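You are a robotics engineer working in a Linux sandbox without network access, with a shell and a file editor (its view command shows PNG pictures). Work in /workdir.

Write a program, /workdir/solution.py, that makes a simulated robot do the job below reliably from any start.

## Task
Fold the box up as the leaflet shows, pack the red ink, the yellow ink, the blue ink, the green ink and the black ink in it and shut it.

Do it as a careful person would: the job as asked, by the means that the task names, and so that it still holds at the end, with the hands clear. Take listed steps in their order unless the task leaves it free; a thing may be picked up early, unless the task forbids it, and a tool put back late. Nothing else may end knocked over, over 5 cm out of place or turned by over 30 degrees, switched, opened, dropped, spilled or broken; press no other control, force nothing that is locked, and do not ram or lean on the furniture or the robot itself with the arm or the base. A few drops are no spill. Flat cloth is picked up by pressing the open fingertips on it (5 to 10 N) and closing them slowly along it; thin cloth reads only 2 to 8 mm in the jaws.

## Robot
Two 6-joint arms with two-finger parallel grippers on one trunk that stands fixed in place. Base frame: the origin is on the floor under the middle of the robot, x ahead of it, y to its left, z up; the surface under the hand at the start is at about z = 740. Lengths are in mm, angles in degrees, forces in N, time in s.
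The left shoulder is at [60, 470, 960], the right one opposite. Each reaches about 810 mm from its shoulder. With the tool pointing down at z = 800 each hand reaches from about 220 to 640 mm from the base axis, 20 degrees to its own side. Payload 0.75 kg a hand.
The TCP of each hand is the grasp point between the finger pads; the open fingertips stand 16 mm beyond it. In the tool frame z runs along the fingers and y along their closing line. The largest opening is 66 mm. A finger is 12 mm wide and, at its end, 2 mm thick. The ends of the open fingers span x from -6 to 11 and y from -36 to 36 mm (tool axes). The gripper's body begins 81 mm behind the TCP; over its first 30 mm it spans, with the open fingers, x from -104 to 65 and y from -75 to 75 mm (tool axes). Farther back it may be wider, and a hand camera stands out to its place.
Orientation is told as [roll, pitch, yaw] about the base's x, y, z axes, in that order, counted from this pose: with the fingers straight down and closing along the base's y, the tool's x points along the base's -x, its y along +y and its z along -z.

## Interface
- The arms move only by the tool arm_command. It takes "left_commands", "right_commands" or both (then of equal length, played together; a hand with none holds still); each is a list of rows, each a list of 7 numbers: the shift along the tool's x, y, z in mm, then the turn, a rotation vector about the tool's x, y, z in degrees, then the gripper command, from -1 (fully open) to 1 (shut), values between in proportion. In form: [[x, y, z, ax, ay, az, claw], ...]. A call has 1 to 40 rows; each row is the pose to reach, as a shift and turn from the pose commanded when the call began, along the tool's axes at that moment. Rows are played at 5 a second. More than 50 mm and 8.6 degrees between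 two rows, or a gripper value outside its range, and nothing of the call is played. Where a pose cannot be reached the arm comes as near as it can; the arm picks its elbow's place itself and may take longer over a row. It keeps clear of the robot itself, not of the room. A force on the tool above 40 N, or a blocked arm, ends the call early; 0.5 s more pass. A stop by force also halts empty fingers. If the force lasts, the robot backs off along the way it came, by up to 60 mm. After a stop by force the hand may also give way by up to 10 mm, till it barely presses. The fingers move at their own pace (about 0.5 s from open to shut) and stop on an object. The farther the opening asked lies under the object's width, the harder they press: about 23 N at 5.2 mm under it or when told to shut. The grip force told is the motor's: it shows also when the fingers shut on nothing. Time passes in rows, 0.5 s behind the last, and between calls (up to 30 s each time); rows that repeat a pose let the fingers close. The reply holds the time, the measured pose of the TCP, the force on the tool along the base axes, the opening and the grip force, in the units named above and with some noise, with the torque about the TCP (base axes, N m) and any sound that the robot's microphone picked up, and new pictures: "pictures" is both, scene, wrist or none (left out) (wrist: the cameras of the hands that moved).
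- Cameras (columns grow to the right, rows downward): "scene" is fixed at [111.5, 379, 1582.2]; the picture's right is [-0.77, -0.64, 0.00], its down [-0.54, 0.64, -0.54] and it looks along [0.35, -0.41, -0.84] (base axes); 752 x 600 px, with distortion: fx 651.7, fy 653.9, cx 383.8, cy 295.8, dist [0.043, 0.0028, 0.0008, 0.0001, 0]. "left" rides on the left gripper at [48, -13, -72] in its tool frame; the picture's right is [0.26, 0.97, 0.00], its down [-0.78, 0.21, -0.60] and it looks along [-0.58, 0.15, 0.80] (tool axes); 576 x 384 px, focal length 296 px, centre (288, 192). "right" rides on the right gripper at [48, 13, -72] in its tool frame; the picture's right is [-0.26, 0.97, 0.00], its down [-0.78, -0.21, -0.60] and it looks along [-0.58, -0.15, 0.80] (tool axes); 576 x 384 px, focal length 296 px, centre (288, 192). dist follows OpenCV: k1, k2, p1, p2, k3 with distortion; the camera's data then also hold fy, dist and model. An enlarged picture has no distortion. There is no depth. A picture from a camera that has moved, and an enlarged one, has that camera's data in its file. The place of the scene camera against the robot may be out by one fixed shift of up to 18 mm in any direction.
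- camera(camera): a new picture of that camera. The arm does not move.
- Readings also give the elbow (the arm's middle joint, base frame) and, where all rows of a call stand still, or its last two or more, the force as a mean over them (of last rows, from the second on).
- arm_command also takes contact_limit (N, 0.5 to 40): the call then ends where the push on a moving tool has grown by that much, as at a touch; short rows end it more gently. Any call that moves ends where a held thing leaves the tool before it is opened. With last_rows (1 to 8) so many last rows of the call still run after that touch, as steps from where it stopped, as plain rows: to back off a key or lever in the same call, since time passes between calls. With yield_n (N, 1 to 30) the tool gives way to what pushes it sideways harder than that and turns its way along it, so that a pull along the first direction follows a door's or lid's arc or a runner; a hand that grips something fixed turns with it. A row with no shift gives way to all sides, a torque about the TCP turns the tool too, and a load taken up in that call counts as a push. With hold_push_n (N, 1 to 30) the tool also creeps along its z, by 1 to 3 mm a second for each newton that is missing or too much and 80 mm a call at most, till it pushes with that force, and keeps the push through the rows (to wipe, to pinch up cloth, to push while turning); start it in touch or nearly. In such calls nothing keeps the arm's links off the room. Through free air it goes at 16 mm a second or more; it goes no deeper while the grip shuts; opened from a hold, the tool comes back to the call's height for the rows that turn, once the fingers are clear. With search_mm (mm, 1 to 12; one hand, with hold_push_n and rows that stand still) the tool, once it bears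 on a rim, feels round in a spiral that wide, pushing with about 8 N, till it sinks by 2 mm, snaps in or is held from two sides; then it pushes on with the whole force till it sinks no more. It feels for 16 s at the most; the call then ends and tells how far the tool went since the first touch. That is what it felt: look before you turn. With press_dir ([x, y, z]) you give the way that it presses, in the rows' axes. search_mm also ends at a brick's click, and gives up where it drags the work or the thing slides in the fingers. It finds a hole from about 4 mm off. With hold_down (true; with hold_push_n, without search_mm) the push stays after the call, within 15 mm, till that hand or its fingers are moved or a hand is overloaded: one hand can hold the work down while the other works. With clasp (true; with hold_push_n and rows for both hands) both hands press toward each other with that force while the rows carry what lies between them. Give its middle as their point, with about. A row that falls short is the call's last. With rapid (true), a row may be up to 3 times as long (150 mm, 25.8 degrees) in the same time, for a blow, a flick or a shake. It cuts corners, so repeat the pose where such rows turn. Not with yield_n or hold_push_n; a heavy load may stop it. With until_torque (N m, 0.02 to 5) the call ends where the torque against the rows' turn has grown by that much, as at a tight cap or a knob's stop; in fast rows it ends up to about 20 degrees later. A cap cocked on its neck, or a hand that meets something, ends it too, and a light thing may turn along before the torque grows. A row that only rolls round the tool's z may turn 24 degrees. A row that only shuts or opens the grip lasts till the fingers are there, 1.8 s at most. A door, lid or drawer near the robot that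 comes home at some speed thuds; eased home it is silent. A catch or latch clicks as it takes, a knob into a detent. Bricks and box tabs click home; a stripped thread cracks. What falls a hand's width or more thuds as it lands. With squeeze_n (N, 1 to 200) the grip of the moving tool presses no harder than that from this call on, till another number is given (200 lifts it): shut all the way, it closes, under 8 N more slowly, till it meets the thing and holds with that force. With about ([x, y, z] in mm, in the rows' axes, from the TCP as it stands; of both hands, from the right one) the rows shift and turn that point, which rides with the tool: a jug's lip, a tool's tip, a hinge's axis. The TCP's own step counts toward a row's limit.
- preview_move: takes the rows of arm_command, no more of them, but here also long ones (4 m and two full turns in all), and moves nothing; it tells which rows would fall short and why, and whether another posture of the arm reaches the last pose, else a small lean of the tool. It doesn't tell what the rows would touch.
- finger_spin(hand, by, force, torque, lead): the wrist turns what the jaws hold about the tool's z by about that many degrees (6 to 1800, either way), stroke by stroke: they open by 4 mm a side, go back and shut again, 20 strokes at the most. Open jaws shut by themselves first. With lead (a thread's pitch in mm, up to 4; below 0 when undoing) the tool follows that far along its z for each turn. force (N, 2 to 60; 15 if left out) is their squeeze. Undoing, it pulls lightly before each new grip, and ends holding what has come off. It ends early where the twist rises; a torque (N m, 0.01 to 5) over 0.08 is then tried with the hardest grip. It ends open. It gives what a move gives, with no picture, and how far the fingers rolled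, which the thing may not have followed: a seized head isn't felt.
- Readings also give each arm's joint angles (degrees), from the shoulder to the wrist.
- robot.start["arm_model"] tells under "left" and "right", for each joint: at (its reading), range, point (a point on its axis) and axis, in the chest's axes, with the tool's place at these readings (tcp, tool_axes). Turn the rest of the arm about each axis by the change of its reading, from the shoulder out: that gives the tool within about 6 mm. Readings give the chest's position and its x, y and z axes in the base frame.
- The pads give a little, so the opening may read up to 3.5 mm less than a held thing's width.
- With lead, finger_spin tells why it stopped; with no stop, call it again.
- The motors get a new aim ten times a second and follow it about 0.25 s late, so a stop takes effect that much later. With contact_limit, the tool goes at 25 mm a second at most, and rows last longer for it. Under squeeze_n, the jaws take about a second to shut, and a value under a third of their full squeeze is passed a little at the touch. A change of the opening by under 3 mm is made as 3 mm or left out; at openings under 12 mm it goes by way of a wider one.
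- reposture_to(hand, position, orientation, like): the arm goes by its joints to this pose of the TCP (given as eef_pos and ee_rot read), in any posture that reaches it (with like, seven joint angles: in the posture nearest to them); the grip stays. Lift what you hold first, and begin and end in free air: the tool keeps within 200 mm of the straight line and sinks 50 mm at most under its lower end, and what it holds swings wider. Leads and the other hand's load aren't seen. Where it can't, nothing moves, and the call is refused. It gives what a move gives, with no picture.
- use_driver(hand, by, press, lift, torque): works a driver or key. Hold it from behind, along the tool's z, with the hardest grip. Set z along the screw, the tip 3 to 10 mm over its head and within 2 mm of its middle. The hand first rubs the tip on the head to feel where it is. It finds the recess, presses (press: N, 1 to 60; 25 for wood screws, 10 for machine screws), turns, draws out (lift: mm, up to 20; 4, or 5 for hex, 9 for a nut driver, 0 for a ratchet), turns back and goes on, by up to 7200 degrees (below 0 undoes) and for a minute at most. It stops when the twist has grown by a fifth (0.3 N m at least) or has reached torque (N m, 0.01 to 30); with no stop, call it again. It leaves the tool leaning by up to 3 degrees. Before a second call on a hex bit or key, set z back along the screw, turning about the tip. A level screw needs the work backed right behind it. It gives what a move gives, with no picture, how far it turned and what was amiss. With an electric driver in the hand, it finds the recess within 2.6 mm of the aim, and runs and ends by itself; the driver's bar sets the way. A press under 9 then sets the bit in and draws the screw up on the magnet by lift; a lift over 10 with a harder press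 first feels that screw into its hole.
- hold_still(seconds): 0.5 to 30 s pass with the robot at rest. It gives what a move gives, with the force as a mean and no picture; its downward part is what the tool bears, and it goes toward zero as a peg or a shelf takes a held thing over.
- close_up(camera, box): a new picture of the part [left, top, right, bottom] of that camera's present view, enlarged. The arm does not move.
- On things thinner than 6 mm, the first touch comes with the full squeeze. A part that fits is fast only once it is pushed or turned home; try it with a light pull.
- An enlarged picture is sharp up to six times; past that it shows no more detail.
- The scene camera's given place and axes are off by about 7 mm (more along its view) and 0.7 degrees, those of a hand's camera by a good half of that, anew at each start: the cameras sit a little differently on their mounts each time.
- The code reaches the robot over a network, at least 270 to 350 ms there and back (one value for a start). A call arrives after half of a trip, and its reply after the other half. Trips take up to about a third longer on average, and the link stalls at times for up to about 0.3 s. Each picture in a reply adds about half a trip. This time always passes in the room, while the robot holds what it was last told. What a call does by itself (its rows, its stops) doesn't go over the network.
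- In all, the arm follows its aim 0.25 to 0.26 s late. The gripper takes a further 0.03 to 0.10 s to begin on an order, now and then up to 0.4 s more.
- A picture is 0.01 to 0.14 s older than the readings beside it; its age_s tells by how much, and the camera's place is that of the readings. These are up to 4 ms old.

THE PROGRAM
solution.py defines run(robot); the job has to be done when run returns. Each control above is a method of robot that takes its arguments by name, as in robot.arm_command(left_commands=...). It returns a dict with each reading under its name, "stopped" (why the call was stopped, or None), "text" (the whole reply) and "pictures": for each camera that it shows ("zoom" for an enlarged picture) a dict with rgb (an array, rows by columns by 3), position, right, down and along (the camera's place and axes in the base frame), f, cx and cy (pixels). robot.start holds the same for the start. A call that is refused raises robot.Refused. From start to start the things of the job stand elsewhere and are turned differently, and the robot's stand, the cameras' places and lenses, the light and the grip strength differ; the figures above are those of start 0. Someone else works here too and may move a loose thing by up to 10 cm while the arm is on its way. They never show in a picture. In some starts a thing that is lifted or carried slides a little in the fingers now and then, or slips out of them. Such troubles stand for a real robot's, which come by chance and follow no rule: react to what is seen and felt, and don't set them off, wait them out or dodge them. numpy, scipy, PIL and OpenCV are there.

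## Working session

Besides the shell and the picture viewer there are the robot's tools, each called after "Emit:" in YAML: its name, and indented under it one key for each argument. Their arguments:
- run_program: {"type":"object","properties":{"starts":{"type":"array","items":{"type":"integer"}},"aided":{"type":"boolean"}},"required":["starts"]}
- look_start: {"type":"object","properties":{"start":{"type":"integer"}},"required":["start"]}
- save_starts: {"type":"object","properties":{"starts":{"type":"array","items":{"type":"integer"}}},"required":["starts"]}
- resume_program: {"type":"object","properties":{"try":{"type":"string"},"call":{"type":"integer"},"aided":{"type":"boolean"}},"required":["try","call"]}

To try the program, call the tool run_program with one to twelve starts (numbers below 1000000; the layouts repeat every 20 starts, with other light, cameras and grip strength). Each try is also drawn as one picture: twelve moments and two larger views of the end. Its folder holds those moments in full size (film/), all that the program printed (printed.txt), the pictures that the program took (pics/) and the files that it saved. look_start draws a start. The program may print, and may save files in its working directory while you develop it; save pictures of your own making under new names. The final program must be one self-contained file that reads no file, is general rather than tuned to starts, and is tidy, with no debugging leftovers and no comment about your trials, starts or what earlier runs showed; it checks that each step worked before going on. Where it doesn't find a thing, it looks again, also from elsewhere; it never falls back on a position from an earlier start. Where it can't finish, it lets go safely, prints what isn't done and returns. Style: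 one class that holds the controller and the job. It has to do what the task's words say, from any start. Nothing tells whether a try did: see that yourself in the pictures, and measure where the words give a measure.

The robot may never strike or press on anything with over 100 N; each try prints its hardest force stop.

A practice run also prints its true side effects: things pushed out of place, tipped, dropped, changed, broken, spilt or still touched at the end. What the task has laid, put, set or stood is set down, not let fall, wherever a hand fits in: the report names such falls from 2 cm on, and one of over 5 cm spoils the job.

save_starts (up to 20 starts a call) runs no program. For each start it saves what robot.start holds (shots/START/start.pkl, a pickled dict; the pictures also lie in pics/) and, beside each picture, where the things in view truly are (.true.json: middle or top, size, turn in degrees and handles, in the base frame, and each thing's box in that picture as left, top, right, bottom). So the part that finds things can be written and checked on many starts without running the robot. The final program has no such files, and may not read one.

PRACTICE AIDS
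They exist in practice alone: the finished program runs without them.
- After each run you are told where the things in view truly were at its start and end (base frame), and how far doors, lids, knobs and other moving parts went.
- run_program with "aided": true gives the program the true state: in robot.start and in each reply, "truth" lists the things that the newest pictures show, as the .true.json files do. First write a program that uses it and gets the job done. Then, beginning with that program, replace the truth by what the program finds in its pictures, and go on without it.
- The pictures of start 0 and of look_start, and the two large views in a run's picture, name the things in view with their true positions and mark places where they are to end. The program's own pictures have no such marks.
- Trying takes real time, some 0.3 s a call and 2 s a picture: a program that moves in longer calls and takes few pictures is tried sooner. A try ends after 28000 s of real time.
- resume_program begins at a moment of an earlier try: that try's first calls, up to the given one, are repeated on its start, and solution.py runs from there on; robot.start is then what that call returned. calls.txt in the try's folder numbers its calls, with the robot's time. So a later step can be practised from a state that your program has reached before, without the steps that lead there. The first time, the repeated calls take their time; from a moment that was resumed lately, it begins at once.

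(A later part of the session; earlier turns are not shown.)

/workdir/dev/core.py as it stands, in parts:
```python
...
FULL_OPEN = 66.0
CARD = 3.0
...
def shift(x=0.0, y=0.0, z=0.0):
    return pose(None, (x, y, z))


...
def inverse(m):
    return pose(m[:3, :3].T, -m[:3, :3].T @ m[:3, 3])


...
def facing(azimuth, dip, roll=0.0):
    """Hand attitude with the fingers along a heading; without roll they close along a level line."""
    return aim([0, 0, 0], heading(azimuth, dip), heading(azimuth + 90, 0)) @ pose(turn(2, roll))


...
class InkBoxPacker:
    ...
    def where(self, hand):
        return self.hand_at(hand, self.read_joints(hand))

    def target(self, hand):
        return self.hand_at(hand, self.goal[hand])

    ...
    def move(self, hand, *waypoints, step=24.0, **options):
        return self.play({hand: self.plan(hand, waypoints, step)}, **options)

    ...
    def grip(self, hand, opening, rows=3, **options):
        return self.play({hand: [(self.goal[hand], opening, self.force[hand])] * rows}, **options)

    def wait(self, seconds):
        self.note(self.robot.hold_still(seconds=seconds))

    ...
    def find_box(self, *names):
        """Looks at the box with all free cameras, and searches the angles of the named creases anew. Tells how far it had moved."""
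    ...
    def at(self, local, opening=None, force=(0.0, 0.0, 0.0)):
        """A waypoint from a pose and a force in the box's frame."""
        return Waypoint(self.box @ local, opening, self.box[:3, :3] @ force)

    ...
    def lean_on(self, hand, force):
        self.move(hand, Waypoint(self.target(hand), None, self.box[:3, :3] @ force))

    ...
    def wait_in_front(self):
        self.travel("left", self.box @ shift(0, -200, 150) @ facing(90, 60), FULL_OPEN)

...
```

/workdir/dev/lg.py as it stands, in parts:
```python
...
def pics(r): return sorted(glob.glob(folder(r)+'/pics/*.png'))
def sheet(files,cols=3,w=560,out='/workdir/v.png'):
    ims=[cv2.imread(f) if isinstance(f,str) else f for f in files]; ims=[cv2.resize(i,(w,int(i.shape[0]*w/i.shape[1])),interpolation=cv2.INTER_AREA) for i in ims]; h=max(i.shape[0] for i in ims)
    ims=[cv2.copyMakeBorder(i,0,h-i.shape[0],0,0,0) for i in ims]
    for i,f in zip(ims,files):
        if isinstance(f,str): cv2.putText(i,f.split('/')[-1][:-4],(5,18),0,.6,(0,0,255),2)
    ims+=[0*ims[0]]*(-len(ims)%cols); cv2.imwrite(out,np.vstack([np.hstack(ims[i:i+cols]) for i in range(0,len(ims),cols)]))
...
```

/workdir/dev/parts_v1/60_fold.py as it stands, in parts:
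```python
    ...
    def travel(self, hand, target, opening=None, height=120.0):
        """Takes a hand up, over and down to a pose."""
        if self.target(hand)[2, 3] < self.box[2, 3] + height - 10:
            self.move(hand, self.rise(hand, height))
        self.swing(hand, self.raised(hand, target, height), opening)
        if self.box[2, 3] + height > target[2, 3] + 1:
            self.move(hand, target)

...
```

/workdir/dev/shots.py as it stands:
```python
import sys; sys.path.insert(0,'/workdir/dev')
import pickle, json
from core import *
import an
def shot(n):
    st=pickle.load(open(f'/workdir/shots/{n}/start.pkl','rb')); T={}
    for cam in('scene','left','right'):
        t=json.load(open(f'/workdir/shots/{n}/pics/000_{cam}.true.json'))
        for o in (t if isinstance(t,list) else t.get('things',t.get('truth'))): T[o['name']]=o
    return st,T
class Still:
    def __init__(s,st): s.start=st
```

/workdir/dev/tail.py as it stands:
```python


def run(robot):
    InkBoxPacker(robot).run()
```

View /workdir/v.png

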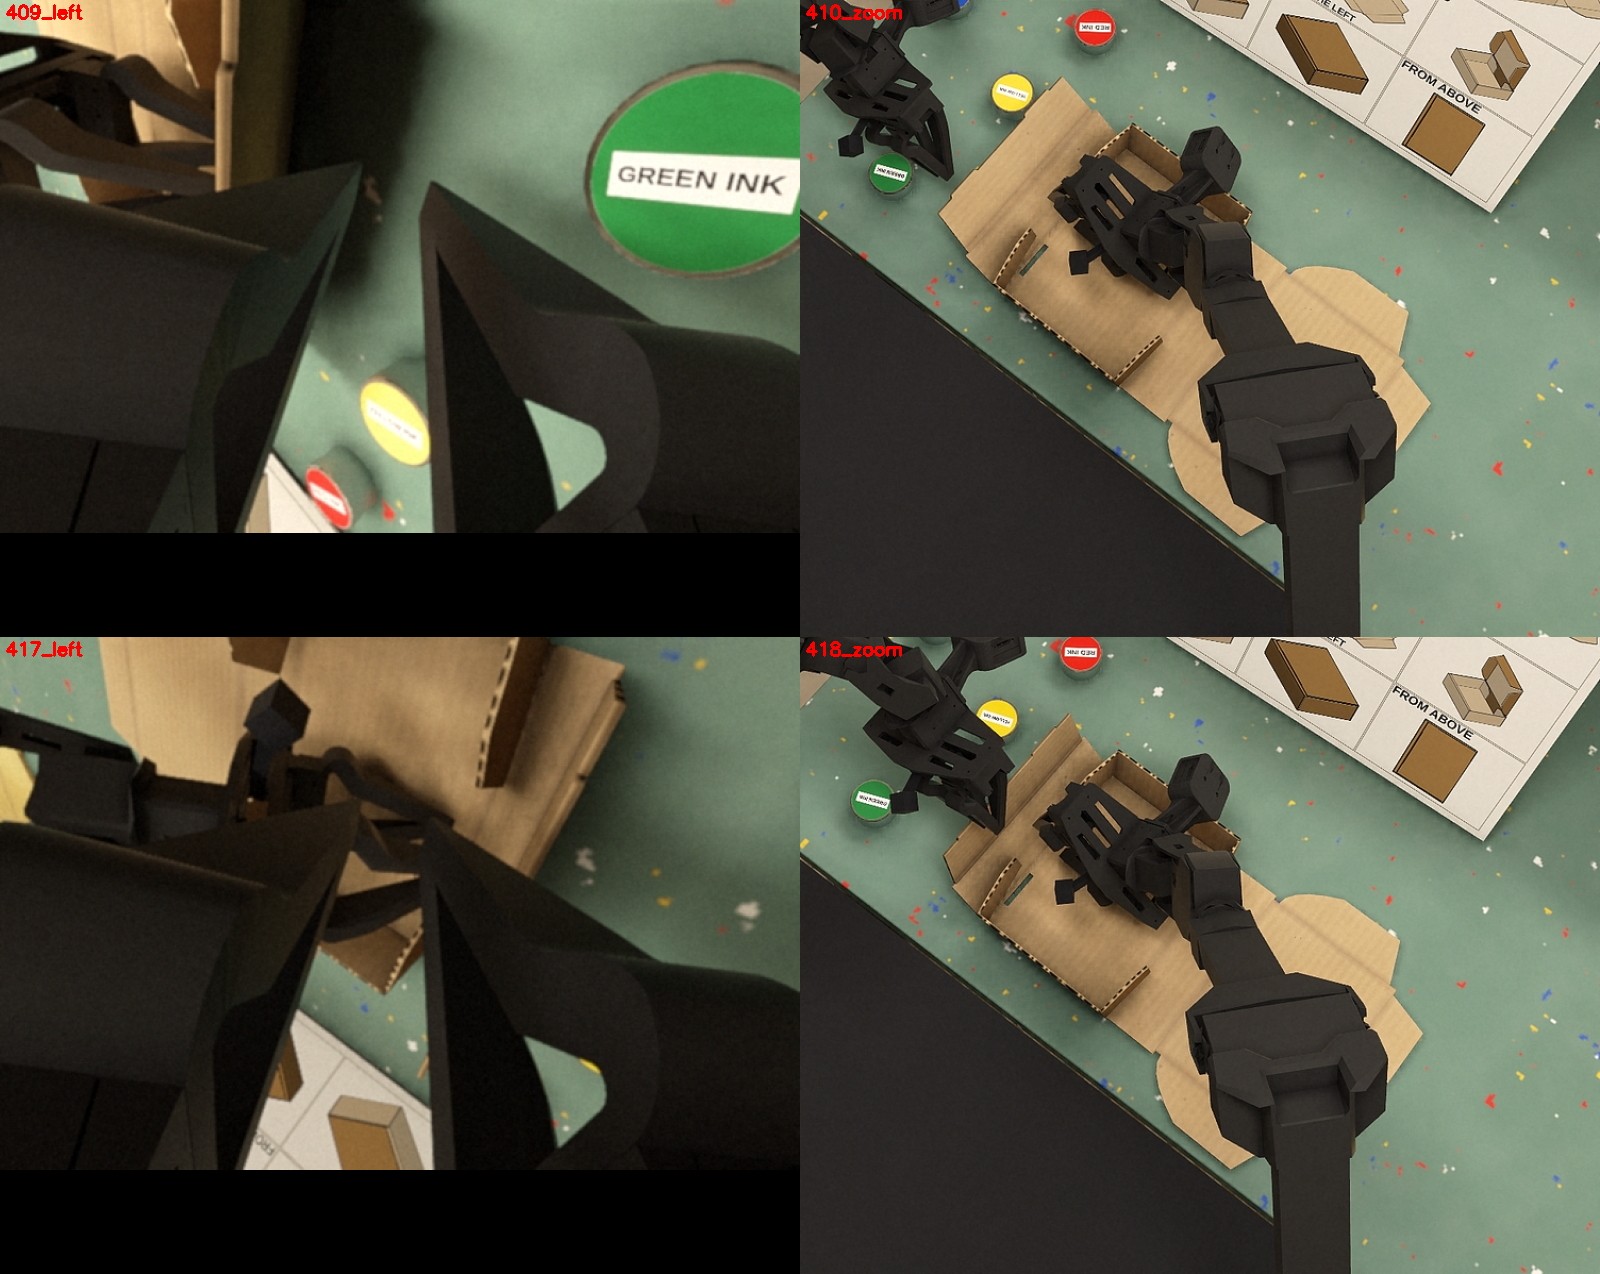

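```bash
cd /workdir/dev; cp parts_v6/60_fold.py /tmp/old60.py; cat > x2.py <<'E'
def experiment(s):
    def tell(n):
        b=s.robot.truth['box']; print(s.robot.n,n,(inverse(s.box)@s.where('right'))[:3,3],s.reading['right_force'],s.reading['right_opening'],s.reading['right_finger_force'],b['centre'],b['tilt'],b['yaw'])
    s.holding['left']=None
    s.travel('left', s.box@shift(0,-230,70)@facing(90,20), FULL_OPEN)
    tell('start')
    s.move('right', s.target('right')); s.wait(1); tell('relaxed')
    T=s.target('right')
    for z in (5,12,25,45):
        s.move('right', shift(z=z)@T); s.wait(0.5); tell('up%d'%z)
    s.robot.camera(camera='left'); s.robot.camera(camera='right'); s.robot.close_up(camera='scene',box=[100,130,400,370])
    s.wait(5); tell('5s')
    for o in (42,52,66):
        s.grip('right',o); s.wait(0.5); tell('open%d'%o)
    s.robot.camera(camera='right')
E
python build.py x2.py 55_54 483
```

```text
resume 055_start54 call 483
```

Emit:
resume_program:
  try: "055_start54"
  call: 483
  aided: true

```text
start 54: the program ran to its end; ended at 950 s after 23 calls; force stops 0; side effects: inkbox is still touched; inkbox inner is still touched; picture: runs/057_start54/film.png
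truly, at the start (base frame, mm): box middle [419.0, -255.0, 741.0], turned 160.0 degrees; red ink middle [440.0, 166.0, 750.0], turned 45.0 degrees; box inside top [419.0, -256.0, 743.0], turned 160.0 degrees; yellow ink middle [312.0, 152.0, 750.0], turned -12.0 degrees; blue ink middle [446.0, 59.0, 750.0], turned 54.0 degrees; green ink middle [593.0, 135.0, 750.0], turned 21.0 degrees; black ink middle [333.0, 57.0, 750.0], turned 27.0 degrees; box right front ear middle [345.0, -123.0, 741.0], turned to -0.0 degrees (shut 90.0, open 0.0); box right side middle [311.0, -215.0, 741.0], turned to 0.0 degrees (shut 90.0, open 0.0); box front wall middle [452.0, -165.0, 741.0], turned to -0.0 degrees (shut 90.0, open 0.0); box wall top middle [462.0, -139.0, 741.0], turned to -0.0 degrees (shut 90.0, open 0.0); box inner wall middle [471.0, -114.0, 741.0], turned to -0.0 degrees (shut 90.0, open 0.0); box right back ear middle [278.0, -304.0, 741.0], turned to 0.0 degrees (shut 90.0, open 0.0); box back wall middle [386.0, -345.0, 741.0], turned to -0.0 degrees (shut 90.0, open 0.0); box left front ear middle [561.0, -203.0, 741.0], turned to -0.0 degrees (shut 90.0, open 0.0); box left side middle [528.0, -295.0, 741.0], turned to 0.0 degrees (shut 90.0, open 0.0)
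truly, at the end (base frame, mm): box middle [344.0, -110.0, 774.0], turned -180.0 degrees; red ink middle [440.0, 166.0, 750.0], turned 45.0 degrees; box inside top [344.0, -112.0, 775.0], turned -180.0 degrees; yellow ink middle [312.0, 152.0, 750.0], turned -12.0 degrees; blue ink middle [446.0, 59.0, 750.0], turned 54.0 degrees; green ink middle [593.0, 135.0, 750.0], turned 21.0 degrees; black ink middle [333.0, 57.0, 750.0], turned 27.0 degrees; box front wall middle [343.0, -22.0, 792.0], turned to 46.9 degrees (shut 90.0, open 0.0); box wall top middle [343.0, -6.0, 813.0], turned to 33.2 degrees (shut 90.0, open 0.0); box inner wall middle [343.0, -2.0, 840.0], turned to 1.1 degrees (shut 90.0, open 0.0); box left front ear middle [410.0, -39.0, 803.0], turned to 84.2 degrees (shut 90.0, open 0.0); box right front ear middle [278.0, -39.0, 802.0], turned to 83.3 degrees (shut 90.0, open 0.0); box left side middle [439.0, -110.0, 798.0], turned to 81.1 degrees (shut 90.0, open 0.0); box right side middle [249.0, -111.0, 798.0], turned to 82.5 degrees (shut 90.0, open 0.0); box left back ear middle [413.0, -182.0, 801.0], turned to 83.2 degrees (shut 90.0, open 0.0); box right back ear middle [276.0, -182.0, 801.0], turned to 83.0 degrees (shut 90.0, open 0.0)
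truly, parts that move: box right front ear turns from 90 (shut) to 0 (open) degrees: -0 at the start, -15.6 to 141.9 on the way, 83.3 at the end; box right side turns from 90 (shut) to 0 (open) degrees: 0 at the start, 0 to 141.8 on the way, 82.5 at the end; box front wall turns from 90 (shut) to 0 (open) degrees: -0 at the start, -0.6 to 85.7 on the way, 46.9 at the end; box wall top turns from 90 (shut) to 0 (open) degrees: -0 at the start, -0.3 to 61.7 on the way, 33.2 at the end; box inner wall turns from 90 (shut) to 0 (open) degrees: -0 at the start, -0 to 11.6 on the way, 1.1 at the end; box right back ear turns from 90 (shut) to 0 (open) degrees: 0 at the start, -15.5 to 141.6 on the way, 83 at the end; box back wall turns from 90 (shut) to 0 (open) degrees: -0 at the start, -0.8 to 0.2 on the way, 0 at the end; box left front ear turns from 90 (shut) to 0 (open) degrees: -0 at the start, -5.5 to 143.8 on the way, 84.2 at the end
485 start [ -1.6 -74.3  17.7] [0.9, -4.7, 17.1] 34.2 0.0 [342.0, -99.0, 742.0] 0 -179.0
487 relaxed [ -1.7 -75.   20.3] [-0.2, -1.1, -4.8] 36.1 0.1 [343.0, -98.0, 749.0] 6 -179.0
489 up5 [ -1.6 -74.5  23.4] [5.0, 5.1, -6.5] 36.1 0.1 [343.0, -99.0, 753.0] 6 -179.0
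491 up12 [ -1.9 -74.9  30. ] [5.2, 4.8, -7.6] 36.1 0.0 [343.0, -98.0, 759.0] 6 -179.0
493 up25 [ -3.1 -74.   42.8] [5.6, 6.3, -7.3] 36.1 0.4 [345.0, -99.0, 772.0] 6 -179.0
495 up45 [ -3.3 -72.9  61.4] [4.2, 4.5, -6.8] 36.1 0.6 [344.0, -101.0, 791.0] 6 -179.0
499 5s [ -2.7 -72.5  62.2] [4.3, 2.9, -4.9] 36.1 0.6 [344.0, -101.0, 792.0] 6 -179.0
501 open42 [ -3.  -72.3  62.2] [3.7, 3.4, -5.8] 42.1 0.2 [344.0, -103.0, 789.0] 5 -180.0
503 open52 [ -3.4 -72.5  62.9] [3.7, 3.3, -5.1] 52.2 0.3 [344.0, -106.0, 780.0] 0 -180.0
505 open66 [ -3.  -72.2  63.1] [2.1, 2.6, -5.9] 65.9 0.1 [344.0, -110.0, 774.0] 0 -180.0
END t949 506
```

```bash
cd /workdir/dev; ls /workdir/runs/057_start54/pics; python - <<'E'
from lg import *
sheet(pics('57_54')[-4:],2,800)
E
```

```text
536_zoom.json
536_zoom.png
549_left.json
549_left.png
550_right.json
550_right.png
551_zoom.json
551_zoom.png
559_right.json
559_right.png
```

View /workdir/v.png

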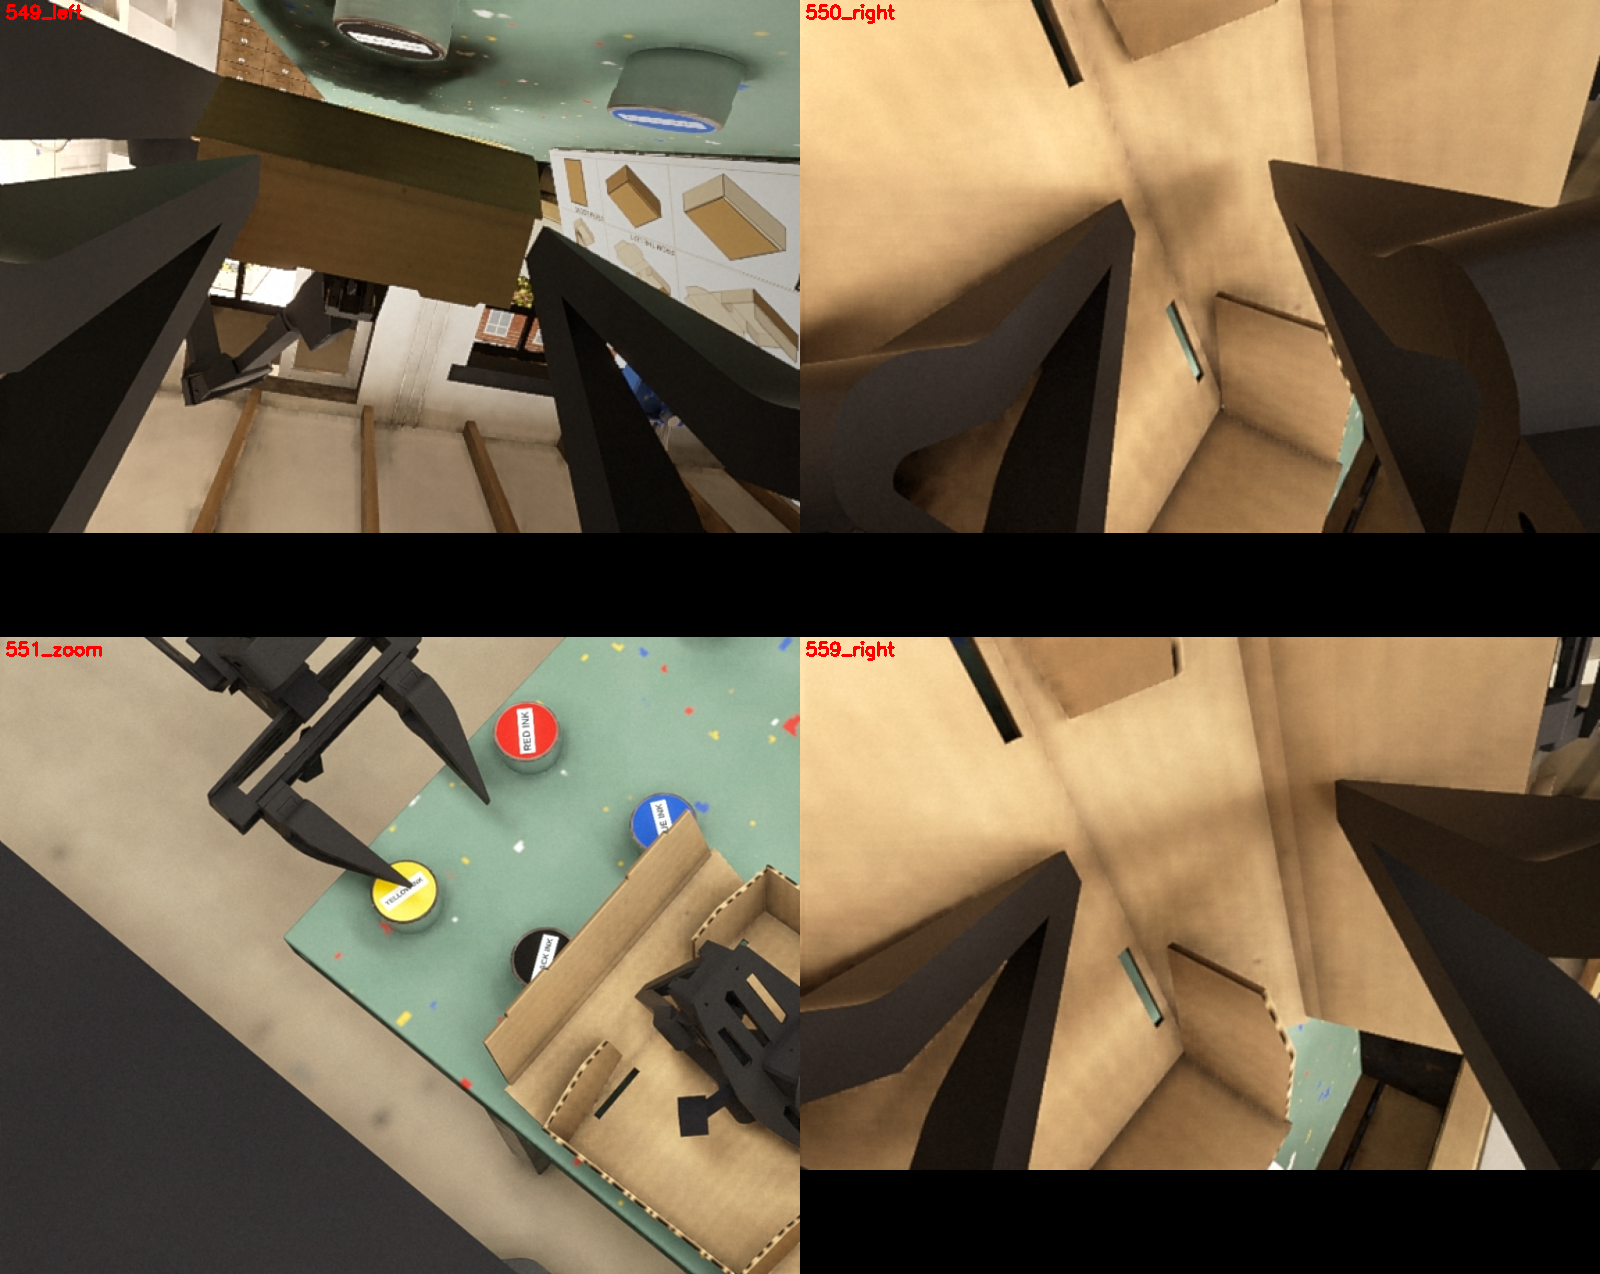

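```bash
cd /workdir/dev; cat > x2.py <<'E'
def experiment(s):
    def tell(n):
        b=s.robot.truth['box']; print(s.robot.n,n,(inverse(s.box)@s.where('right'))[:3,3],s.reading['right_force'],s.reading['right_opening'],b['centre'],b['tilt'])
    def free(y):
        s.move('right', s.target('right'))
        s.move('right', s.at(shift(0,y,5)@facing(270,55,90),0.0),step=8); s.wait(1); tell(' closed')
        s.move('right', shift(z=15)@s.target('right'),step=8); s.wait(0.5); tell(' up')
    s.holding['left']=None
    s.wait_in_front()
    free(-65)
    for y,F in ((-65,7),(-65,11),(-65,15),(-30,20),(-65,20)):
        s.find_box()
        touch=shift(0,y,CARD+2)@facing(270,38,90)@shift(y=18)
        s.move('right', s.at(shift(z=20)@touch,36.0), step=16)
        s.move('right', s.at(touch), s.at(touch, force=(0,0,-F)), step=8); s.lean_on('right',(0,-0.25*F,-F)); s.wait(6); tell(f'pressed {y} {F}')
        s.move('right', s.target('right')); s.move('right', shift(z=12)@s.target('right'),step=8); s.wait(0.5); tell(' lifted')
        if s.robot.truth['box']['centre'][2]>744:
            s.move('right', s.at(touch),step=8); free(y)
E
python build.py x2.py 55_54 483
```

```text
resume 055_start54 call 483
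```

Emit:
resume_program:
  try: "055_start54"
  call: 483
  aided: true

```text
start 54: the program ran to its end; ended at 1042 s after 74 calls; force stops 0; side effects: inkbox is still touched; picture: runs/058_start54/film.png
truly, at the start (base frame, mm): box middle [419.0, -255.0, 741.0], turned 160.0 degrees; red ink middle [440.0, 166.0, 750.0], turned 45.0 degrees; box inside top [419.0, -256.0, 743.0], turned 160.0 degrees; yellow ink middle [312.0, 152.0, 750.0], turned -12.0 degrees; blue ink middle [446.0, 59.0, 750.0], turned 54.0 degrees; green ink middle [593.0, 135.0, 750.0], turned 21.0 degrees; black ink middle [333.0, 57.0, 750.0], turned 27.0 degrees; box right front ear middle [345.0, -123.0, 741.0], turned to -0.0 degrees (shut 90.0, open 0.0); box right side middle [311.0, -215.0, 741.0], turned to 0.0 degrees (shut 90.0, open 0.0); box front wall middle [452.0, -165.0, 741.0], turned to -0.0 degrees (shut 90.0, open 0.0); box wall top middle [462.0, -139.0, 741.0], turned to -0.0 degrees (shut 90.0, open 0.0); box inner wall middle [471.0, -114.0, 741.0], turned to -0.0 degrees (shut 90.0, open 0.0); box right back ear middle [278.0, -304.0, 741.0], turned to 0.0 degrees (shut 90.0, open 0.0); box back wall middle [386.0, -345.0, 741.0], turned to -0.0 degrees (shut 90.0, open 0.0); box left front ear middle [561.0, -203.0, 741.0], turned to -0.0 degrees (shut 90.0, open 0.0); box left side middle [528.0, -295.0, 741.0], turned to 0.0 degrees (shut 90.0, open 0.0)
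truly, at the end (base frame, mm): box middle [342.0, -86.0, 772.0], turned -178.0 degrees; red ink middle [440.0, 166.0, 750.0], turned 45.0 degrees; box inside top [342.0, -88.0, 774.0], turned -178.0 degrees; yellow ink middle [312.0, 152.0, 750.0], turned -12.0 degrees; blue ink middle [446.0, 59.0, 750.0], turned 54.0 degrees; green ink middle [593.0, 135.0, 750.0], turned 21.0 degrees; black ink middle [333.0, 57.0, 750.0], turned 27.0 degrees; box front wall middle [339.0, 3.0, 767.0], turned to 46.7 degrees (shut 90.0, open 0.0); box wall top middle [338.0, 25.0, 783.0], turned to 33.6 degrees (shut 90.0, open 0.0); box left front ear middle [406.0, -8.0, 781.0], turned to 84.0 degrees (shut 90.0, open 0.0); box right front ear middle [274.0, -12.0, 781.0], turned to 83.0 degrees (shut 90.0, open 0.0); box inner wall middle [338.0, 35.0, 808.0], turned to 1.3 degrees (shut 90.0, open 0.0); box left side middle [437.0, -77.0, 794.0], turned to 81.1 degrees (shut 90.0, open 0.0); box right side middle [247.0, -84.0, 796.0], turned to 82.4 degrees (shut 90.0, open 0.0); box right back ear middle [276.0, -151.0, 816.0], turned to 82.8 degrees (shut 90.0, open 0.0); box left back ear middle [413.0, -147.0, 816.0], turned to 83.0 degrees (shut 90.0, open 0.0)
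truly, parts that move: box right front ear turns from 90 (shut) to 0 (open) degrees: -0 at the start, -0 to 83.6 on the way, 83 at the end; box right side turns from 90 (shut) to 0 (open) degrees: 0 at the start, 0 to 82.5 on the way, 82.4 at the end; box front wall turns from 90 (shut) to 0 (open) degrees: -0 at the start, -0 to 48.2 on the way, 46.7 at the end; box wall top turns from 90 (shut) to 0 (open) degrees: -0 at the start, -0 to 33.9 on the way, 33.6 at the end; box inner wall turns from 90 (shut) to 0 (open) degrees: -0 at the start, -0 to 1.5 on the way, 1.3 at the end; box right back ear turns from 90 (shut) to 0 (open) degrees: 0 at the start, 0 to 83.1 on the way, 82.8 at the end; box back wall turns from 90 (shut) to 0 (open) degrees: -0 at the start, -0 to -0 on the way, -0 at the end; box left front ear turns from 90 (shut) to 0 (open) degrees: -0 at the start, -0 to 84.3 on the way, 84 at the end
487  closed [ -1.8 -66.1   6.9] [-1.0, -2.6, -3.6] 0.0 [342.0, -97.0, 742.0] 0
489  up [ -2.2 -66.8  20.4] [7.3, 6.1, -6.5] 0.0 [342.0, -97.0, 742.0] 0
   492 see q0.89 (340 -98 181)  e(-0 -0 -0)  | nfe=83 ns=82 fw=48 wt=34 nbe=83 ffe=84 fs=81 fbe=83
496 pressed -65 7 [ -1.5 -75.4  19.1] [-1.4, -3.8, 11.2] 34.6 [342.0, -96.0, 742.0] 0
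499  lifted [ -2.9 -77.2  32.9] [5.1, 4.9, -6.9] 35.8 [342.0, -96.0, 742.0] 0
   502 see q0.88 (341 -97 181)  e(-1 -0 -0)  | 
506 pressed -65 11 [ -0.4 -75.8  18.2] [-2.1, -7.5, 12.7] 34.9 [342.0, -95.0, 742.0] 0
509  lifted [ -1.1 -75.6  29.3] [4.9, 6.0, -7.5] 35.8 [344.0, -95.0, 751.0] 1
513  closed [ -0.8 -66.1   6.4] [-0.1, -2.3, -3.7] 0.0 [342.0, -93.0, 742.0] 0
515  up [ -0.5 -66.3  20.6] [4.9, 5.9, -6.4] 0.0 [342.0, -93.0, 742.0] 0
   518 see q0.89 (340 -94 181)  e(0 0 -0)  | 
522 pressed -65 15 [ -0.3 -76.2  19.1] [-1.8, -7.0, 16.8] 34.7 [342.0, -93.0, 742.0] 0
525  lifted [ -2.2 -75.9  30.8] [5.0, 4.8, -7.6] 36.3 [342.0, -93.0, 742.0] 0
   528 see q0.88 (340 -94 181)  e(0 -1 -0)  | 
532 pressed -30 20 [ -0.1 -41.   18.2] [-2.5, -9.5, 20.1] 34.4 [342.0, -91.0, 741.0] 0
535  lifted [ -1.7 -41.3  30. ] [4.0, 5.6, -8.2] 36.3 [344.0, -91.0, 754.0] 4
539  closed [ -0.4 -30.1   5.7] [-1.2, -1.6, -3.9] 0.0 [342.0, -89.0, 742.0] 0
541  up [  0.9 -30.9  20.4] [3.5, 4.9, -6.2] 0.0 [342.0, -89.0, 742.0] 0
   544 see q0.86 (340 -90 181)  e(0 -1 0)  | 
548 pressed -65 20 [  0.1 -76.3  18. ] [-4.8, -11.4, 21.5] 34.3 [342.0, -87.0, 741.0] 0
551  lifted [ -1.3 -74.6  27.6] [3.7, 3.6, -7.5] 36.1 [344.0, -89.0, 749.0] 1
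555  closed [ -1.  -65.6   6.7] [0.4, -1.2, 0.1] 0.0 [344.0, -85.0, 757.0] 12
557  up [  1.2 -63.8  19. ] [3.4, 4.7, -6.3] 0.0 [342.0, -86.0, 772.0] 14
END t1042 557
```

```bash
cd /workdir/dev; ls; wc -l parts/*; diff -r parts_v6 parts
```

```text
an.py
build.py
con.py
core.py
dall
data11.py
dry.py
e1.py
e2.py
e3.py
ed.py
geom.py
harness.py
harness_v1.py
lg.py
lib0.py
model.py
o1.py
o2.py
o3.py
o4.py
o5.py
opt.py
parts
parts_v1
parts_v2
parts_v3
parts_v4
parts_v5
parts_v6
rolls.py
sag.py
sag2.py
sag3.py
sag4.py
sag5.py
shots.py
t1.py
t2.py
t_cal.py
t_cal2.py
t_cal3.py
t_cal4.py
t_ink.py
t_ink2.py
t_reach.py
t_track.py
tail.py
top.py
tr.py
x1.py
x2.py
x3.py
x4.py
x5.py
x6.py
x7.py
x8.py
x9.py
xl.py
xlid.py
xs.py
   178 parts/00_head.py
   112 parts/05_blank.py
   257 parts/10_arm.py
    77 parts/20_cam.py
   144 parts/30_calib.py
   140 parts/40_track.py
    99 parts/45_inks.py
   120 parts/50_hold.py
   191 parts/60_fold.py
   104 parts/65_lid.py
   167 parts/70_pack.py
    79 parts/75_shut.py
    98 parts/90_job.py
  1766 total
diff -r parts_v6/60_fold.py parts/60_fold.py
4c4
<     def scoop(self, hand, name, station, width, attitude, top, prying, setting, sway=0.0):
---
>     def scoop(self, hand, name, station, width, attitude, top, setting, pry=(48.3, 26.0), sway=0.0):
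7c7,8
<         `prying` tells how far the panel is lifted by its edge before the finger goes under it, and the push on that edge."""
---
>         `pry` tells how much of the panel is lifted by its edge, and by what angle, before the finger goes under it.
>         The finger leans out by `sway` more as it rises."""
10c11
<         lever, radius, (pry, push) = 2.0 + 150.0 / width, width - 15, prying
---
>         lever, radius, clear, (strip, lifted) = 2.0 + 150.0 / width, 0.69 * width, width - 15, pry
12,14c13,14
<         def point(x, z, push=0.0, lift=0.0):
<             leaning = turn(frame[:3, 1], sway * ramp(z, 60.0, 85.0))
<             return self.at(pose(leaning, apply(frame, [x, 0, z])) @ attitude, FULL_OPEN, frame[:3, :3] @ [-push, 0, lift])
---
>         def point(x, z, push=0.0, lift=0.0, lean=0.0):
>             return self.at(pose(turn(frame[:3, 1], lean), apply(frame, [x, 0, z])) @ attitude, FULL_OPEN, frame[:3, :3] @ [-push, 0, lift])
16c16
<         def arc(distance, angle, inward=0.0, onward=0.0):
---
>         def arc(distance, angle, inward=0.0, onward=0.0, centre=0.0, lean=0.0):
18c18
<             return point(distance * c, low + distance * s, inward * c + onward * s, onward * c - inward * s)
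---
>             return point(centre + distance * c, low + distance * s, inward * c + onward * s, onward * c - inward * s, lean)
26c26
<             self.move(hand, point(width + 9, low, 2, -3), point(width - 1, low, 4, -3), point(width - 1, low, push, -3), step=3)
---
>             self.move(hand, point(width + 9, low, 2, -3), point(width - 1, low, 4, -3), point(width - 1, low, 13, -3), step=3)
28c28
<             self.move(hand, *[arc(width - 1, a, push, min(lever, 0.5 * a)) for a in np.linspace(0, pry, int(pry / 2.2))], step=6)
---
>             self.move(hand, *[arc(strip - 1, a, 13, min(5.0, 0.5 * a), width - strip) for a in np.linspace(0, lifted, int(lifted / 2.2))], step=6)
31c31,32
<             self.move(hand, arc(width, pry - 2), arc(width + 10, pry - 6), point(width + 8, 8), point(width + 8, low + 1), step=9)
---
>             self.move(hand, arc(strip, lifted - 2, centre=width - strip), arc(strip + 10, lifted - 6, centre=width - strip),
>                       point(width + 8, 8), point(width + 8, low + 1), step=9)
36c37
<                               lever * np.interp(a, [70, 130], [1, 1.6])) for a in np.linspace(7, top, int(top / 7))], step=12)
---
>                               lever * np.interp(a, [70, 130], [1, 1.6]), lean=sway * ramp(a, 5, 28)) for a in np.linspace(7, top, int(top / 7))], step=12)
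39c40,41
<         self.move(hand, *[arc(radius, a) for a in np.linspace(top, 90, 5)], point(0.8 * radius, radius + 4), point(0.9 * radius, radius + 37), step=14)
---
>         self.move(hand, *[arc(radius, a, lean=sway) for a in np.linspace(top, 90, 5)],
>                   point(0.8 * clear, clear + 4, lean=sway), point(0.9 * clear, clear + 37, lean=sway), step=14)
41d42
<         self.find_box(name)
55c56
<             self.scoop("right", name, 30, 48.3, scooping((-1, 0), 15), 148, (26, 13), 15)
---
>             self.scoop("right", name, 30, 48.3, scooping((-1, 0), 15), 148, 15)
57c58,59
<             self.scoop("right", name, 42, 48.3, scooping((1, 0), 14, 3, 15), 142, (26, 13), 15)
---
>             self.scoop("right", name, 42, 48.3, scooping((1, 0), 14, 3, 15), 142, 15)
>         self.find_box(name)
117c119,121
<         self.scoop("left", "front wall", 0, 101.7, scooping((0, -1), 17), 88, (34, self.vary(6, 8, 10)), SETTING_TIME, 18)
---
>         self.scoop("left", "front wall", 0, 101.7, scooping((0, -1), 17), 86, SETTING_TIME, (52.0, 40.0), 22.0)
>         self.angles.update({name: max(self.angles.get(name, 0.0), bend) for name, bend in (("wall top", 9.0), ("inner wall", 5.0))})
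>         self.find_box("front wall")
140c144
<         self.hold("right", (0, -65), facing(270, 38, 90) @ shift(y=18), (0, -5, -20), 36.0)
---
>         self.hold("right", (0, -58), facing(270, 45, 90) @ shift(y=21.5), (0, -4, -18), 43.0)
155,157c159
<         self.move("left", *[self.jaws(*w) for w in way[:-3]], step=6)
<         self.trace("left", "half")
<         self.move("left", *[self.jaws(*w) for w in way[-3:]], step=6)
---
>         self.move("left", *[self.jaws(*w) for w in way], step=6)
diff -r parts_v6/75_shut.py parts/75_shut.py
38,51d37
<     def lift_flap(self):
<         """Lifts a flap that hangs outside the front wall, and the lid with it, on the left hand's lower finger."""
<         def spatula(y, z):
<             return self.at(shift(0, y, z) @ facing(90, 24, -90) @ shift(y=-FULL_OPEN / 2), FULL_OPEN)
< 
<         self.travel("left", spatula(-125, 50).pose, FULL_OPEN)
<         self.move("left", spatula(-112, 22), spatula(-80, 22), step=12)
<         self.move("left", spatula(-77, 30), spatula(-76, 56), spatula(-70, 82), step=5)
<         self.trace("left", "lifted")
<         self.wait(2)
<         self.move("left", spatula(-125, 82), step=12)
<         self.travel("left", self.in_front(-115, 70).pose, 50.0)
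<         self.find_box("lid", "flap")
< 
53c39
<         """Bends the flap of the ajar lid in with the left hand and follows it down behind the front wall. Tells whether it went in."""
---
>         """Bends the flap of the ajar lid in with the left hand and follows it down behind the front wall."""
70,72c56,57
<         self.angles.update({"back wall": 87.0, "lid": 80.0, "flap": 90.0})
<         self.find_box("flap")
<         return height < 65.0 and self.angles["flap"] > 72.0
---
>         if height > 65.0:
>             raise GiveUp("the flap does not go in")
77a63
>         tucked = self.lid_slope() > 160
79,89c65,67
<         self.find_box()
<         for _ in range(3):
<             if self.lid_slope() > 160:
<                 self.lift_flap()
<             if self.tuck_flap():
<                 break
<             self.move("right", self.behind_lid(88, 62), step=6)
<             self.angles["flap"] = 65.0
<             self.find_box("lid", "flap")
<         else:
<             raise GiveUp("the flap does not go in")
---
>         if not tucked:
>             self.find_box()
>             self.tuck_flap()
diff -r parts_v6/90_job.py parts/90_job.py
24c24
<             if angle("wall top") + angle("inner wall") < 24 and self.tries["crease the front wall's top"] < 3:
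---
>             if self.tries["crease the front wall's top"] < (3 if angle("wall top") + angle("inner wall") < 24 else 1):
```

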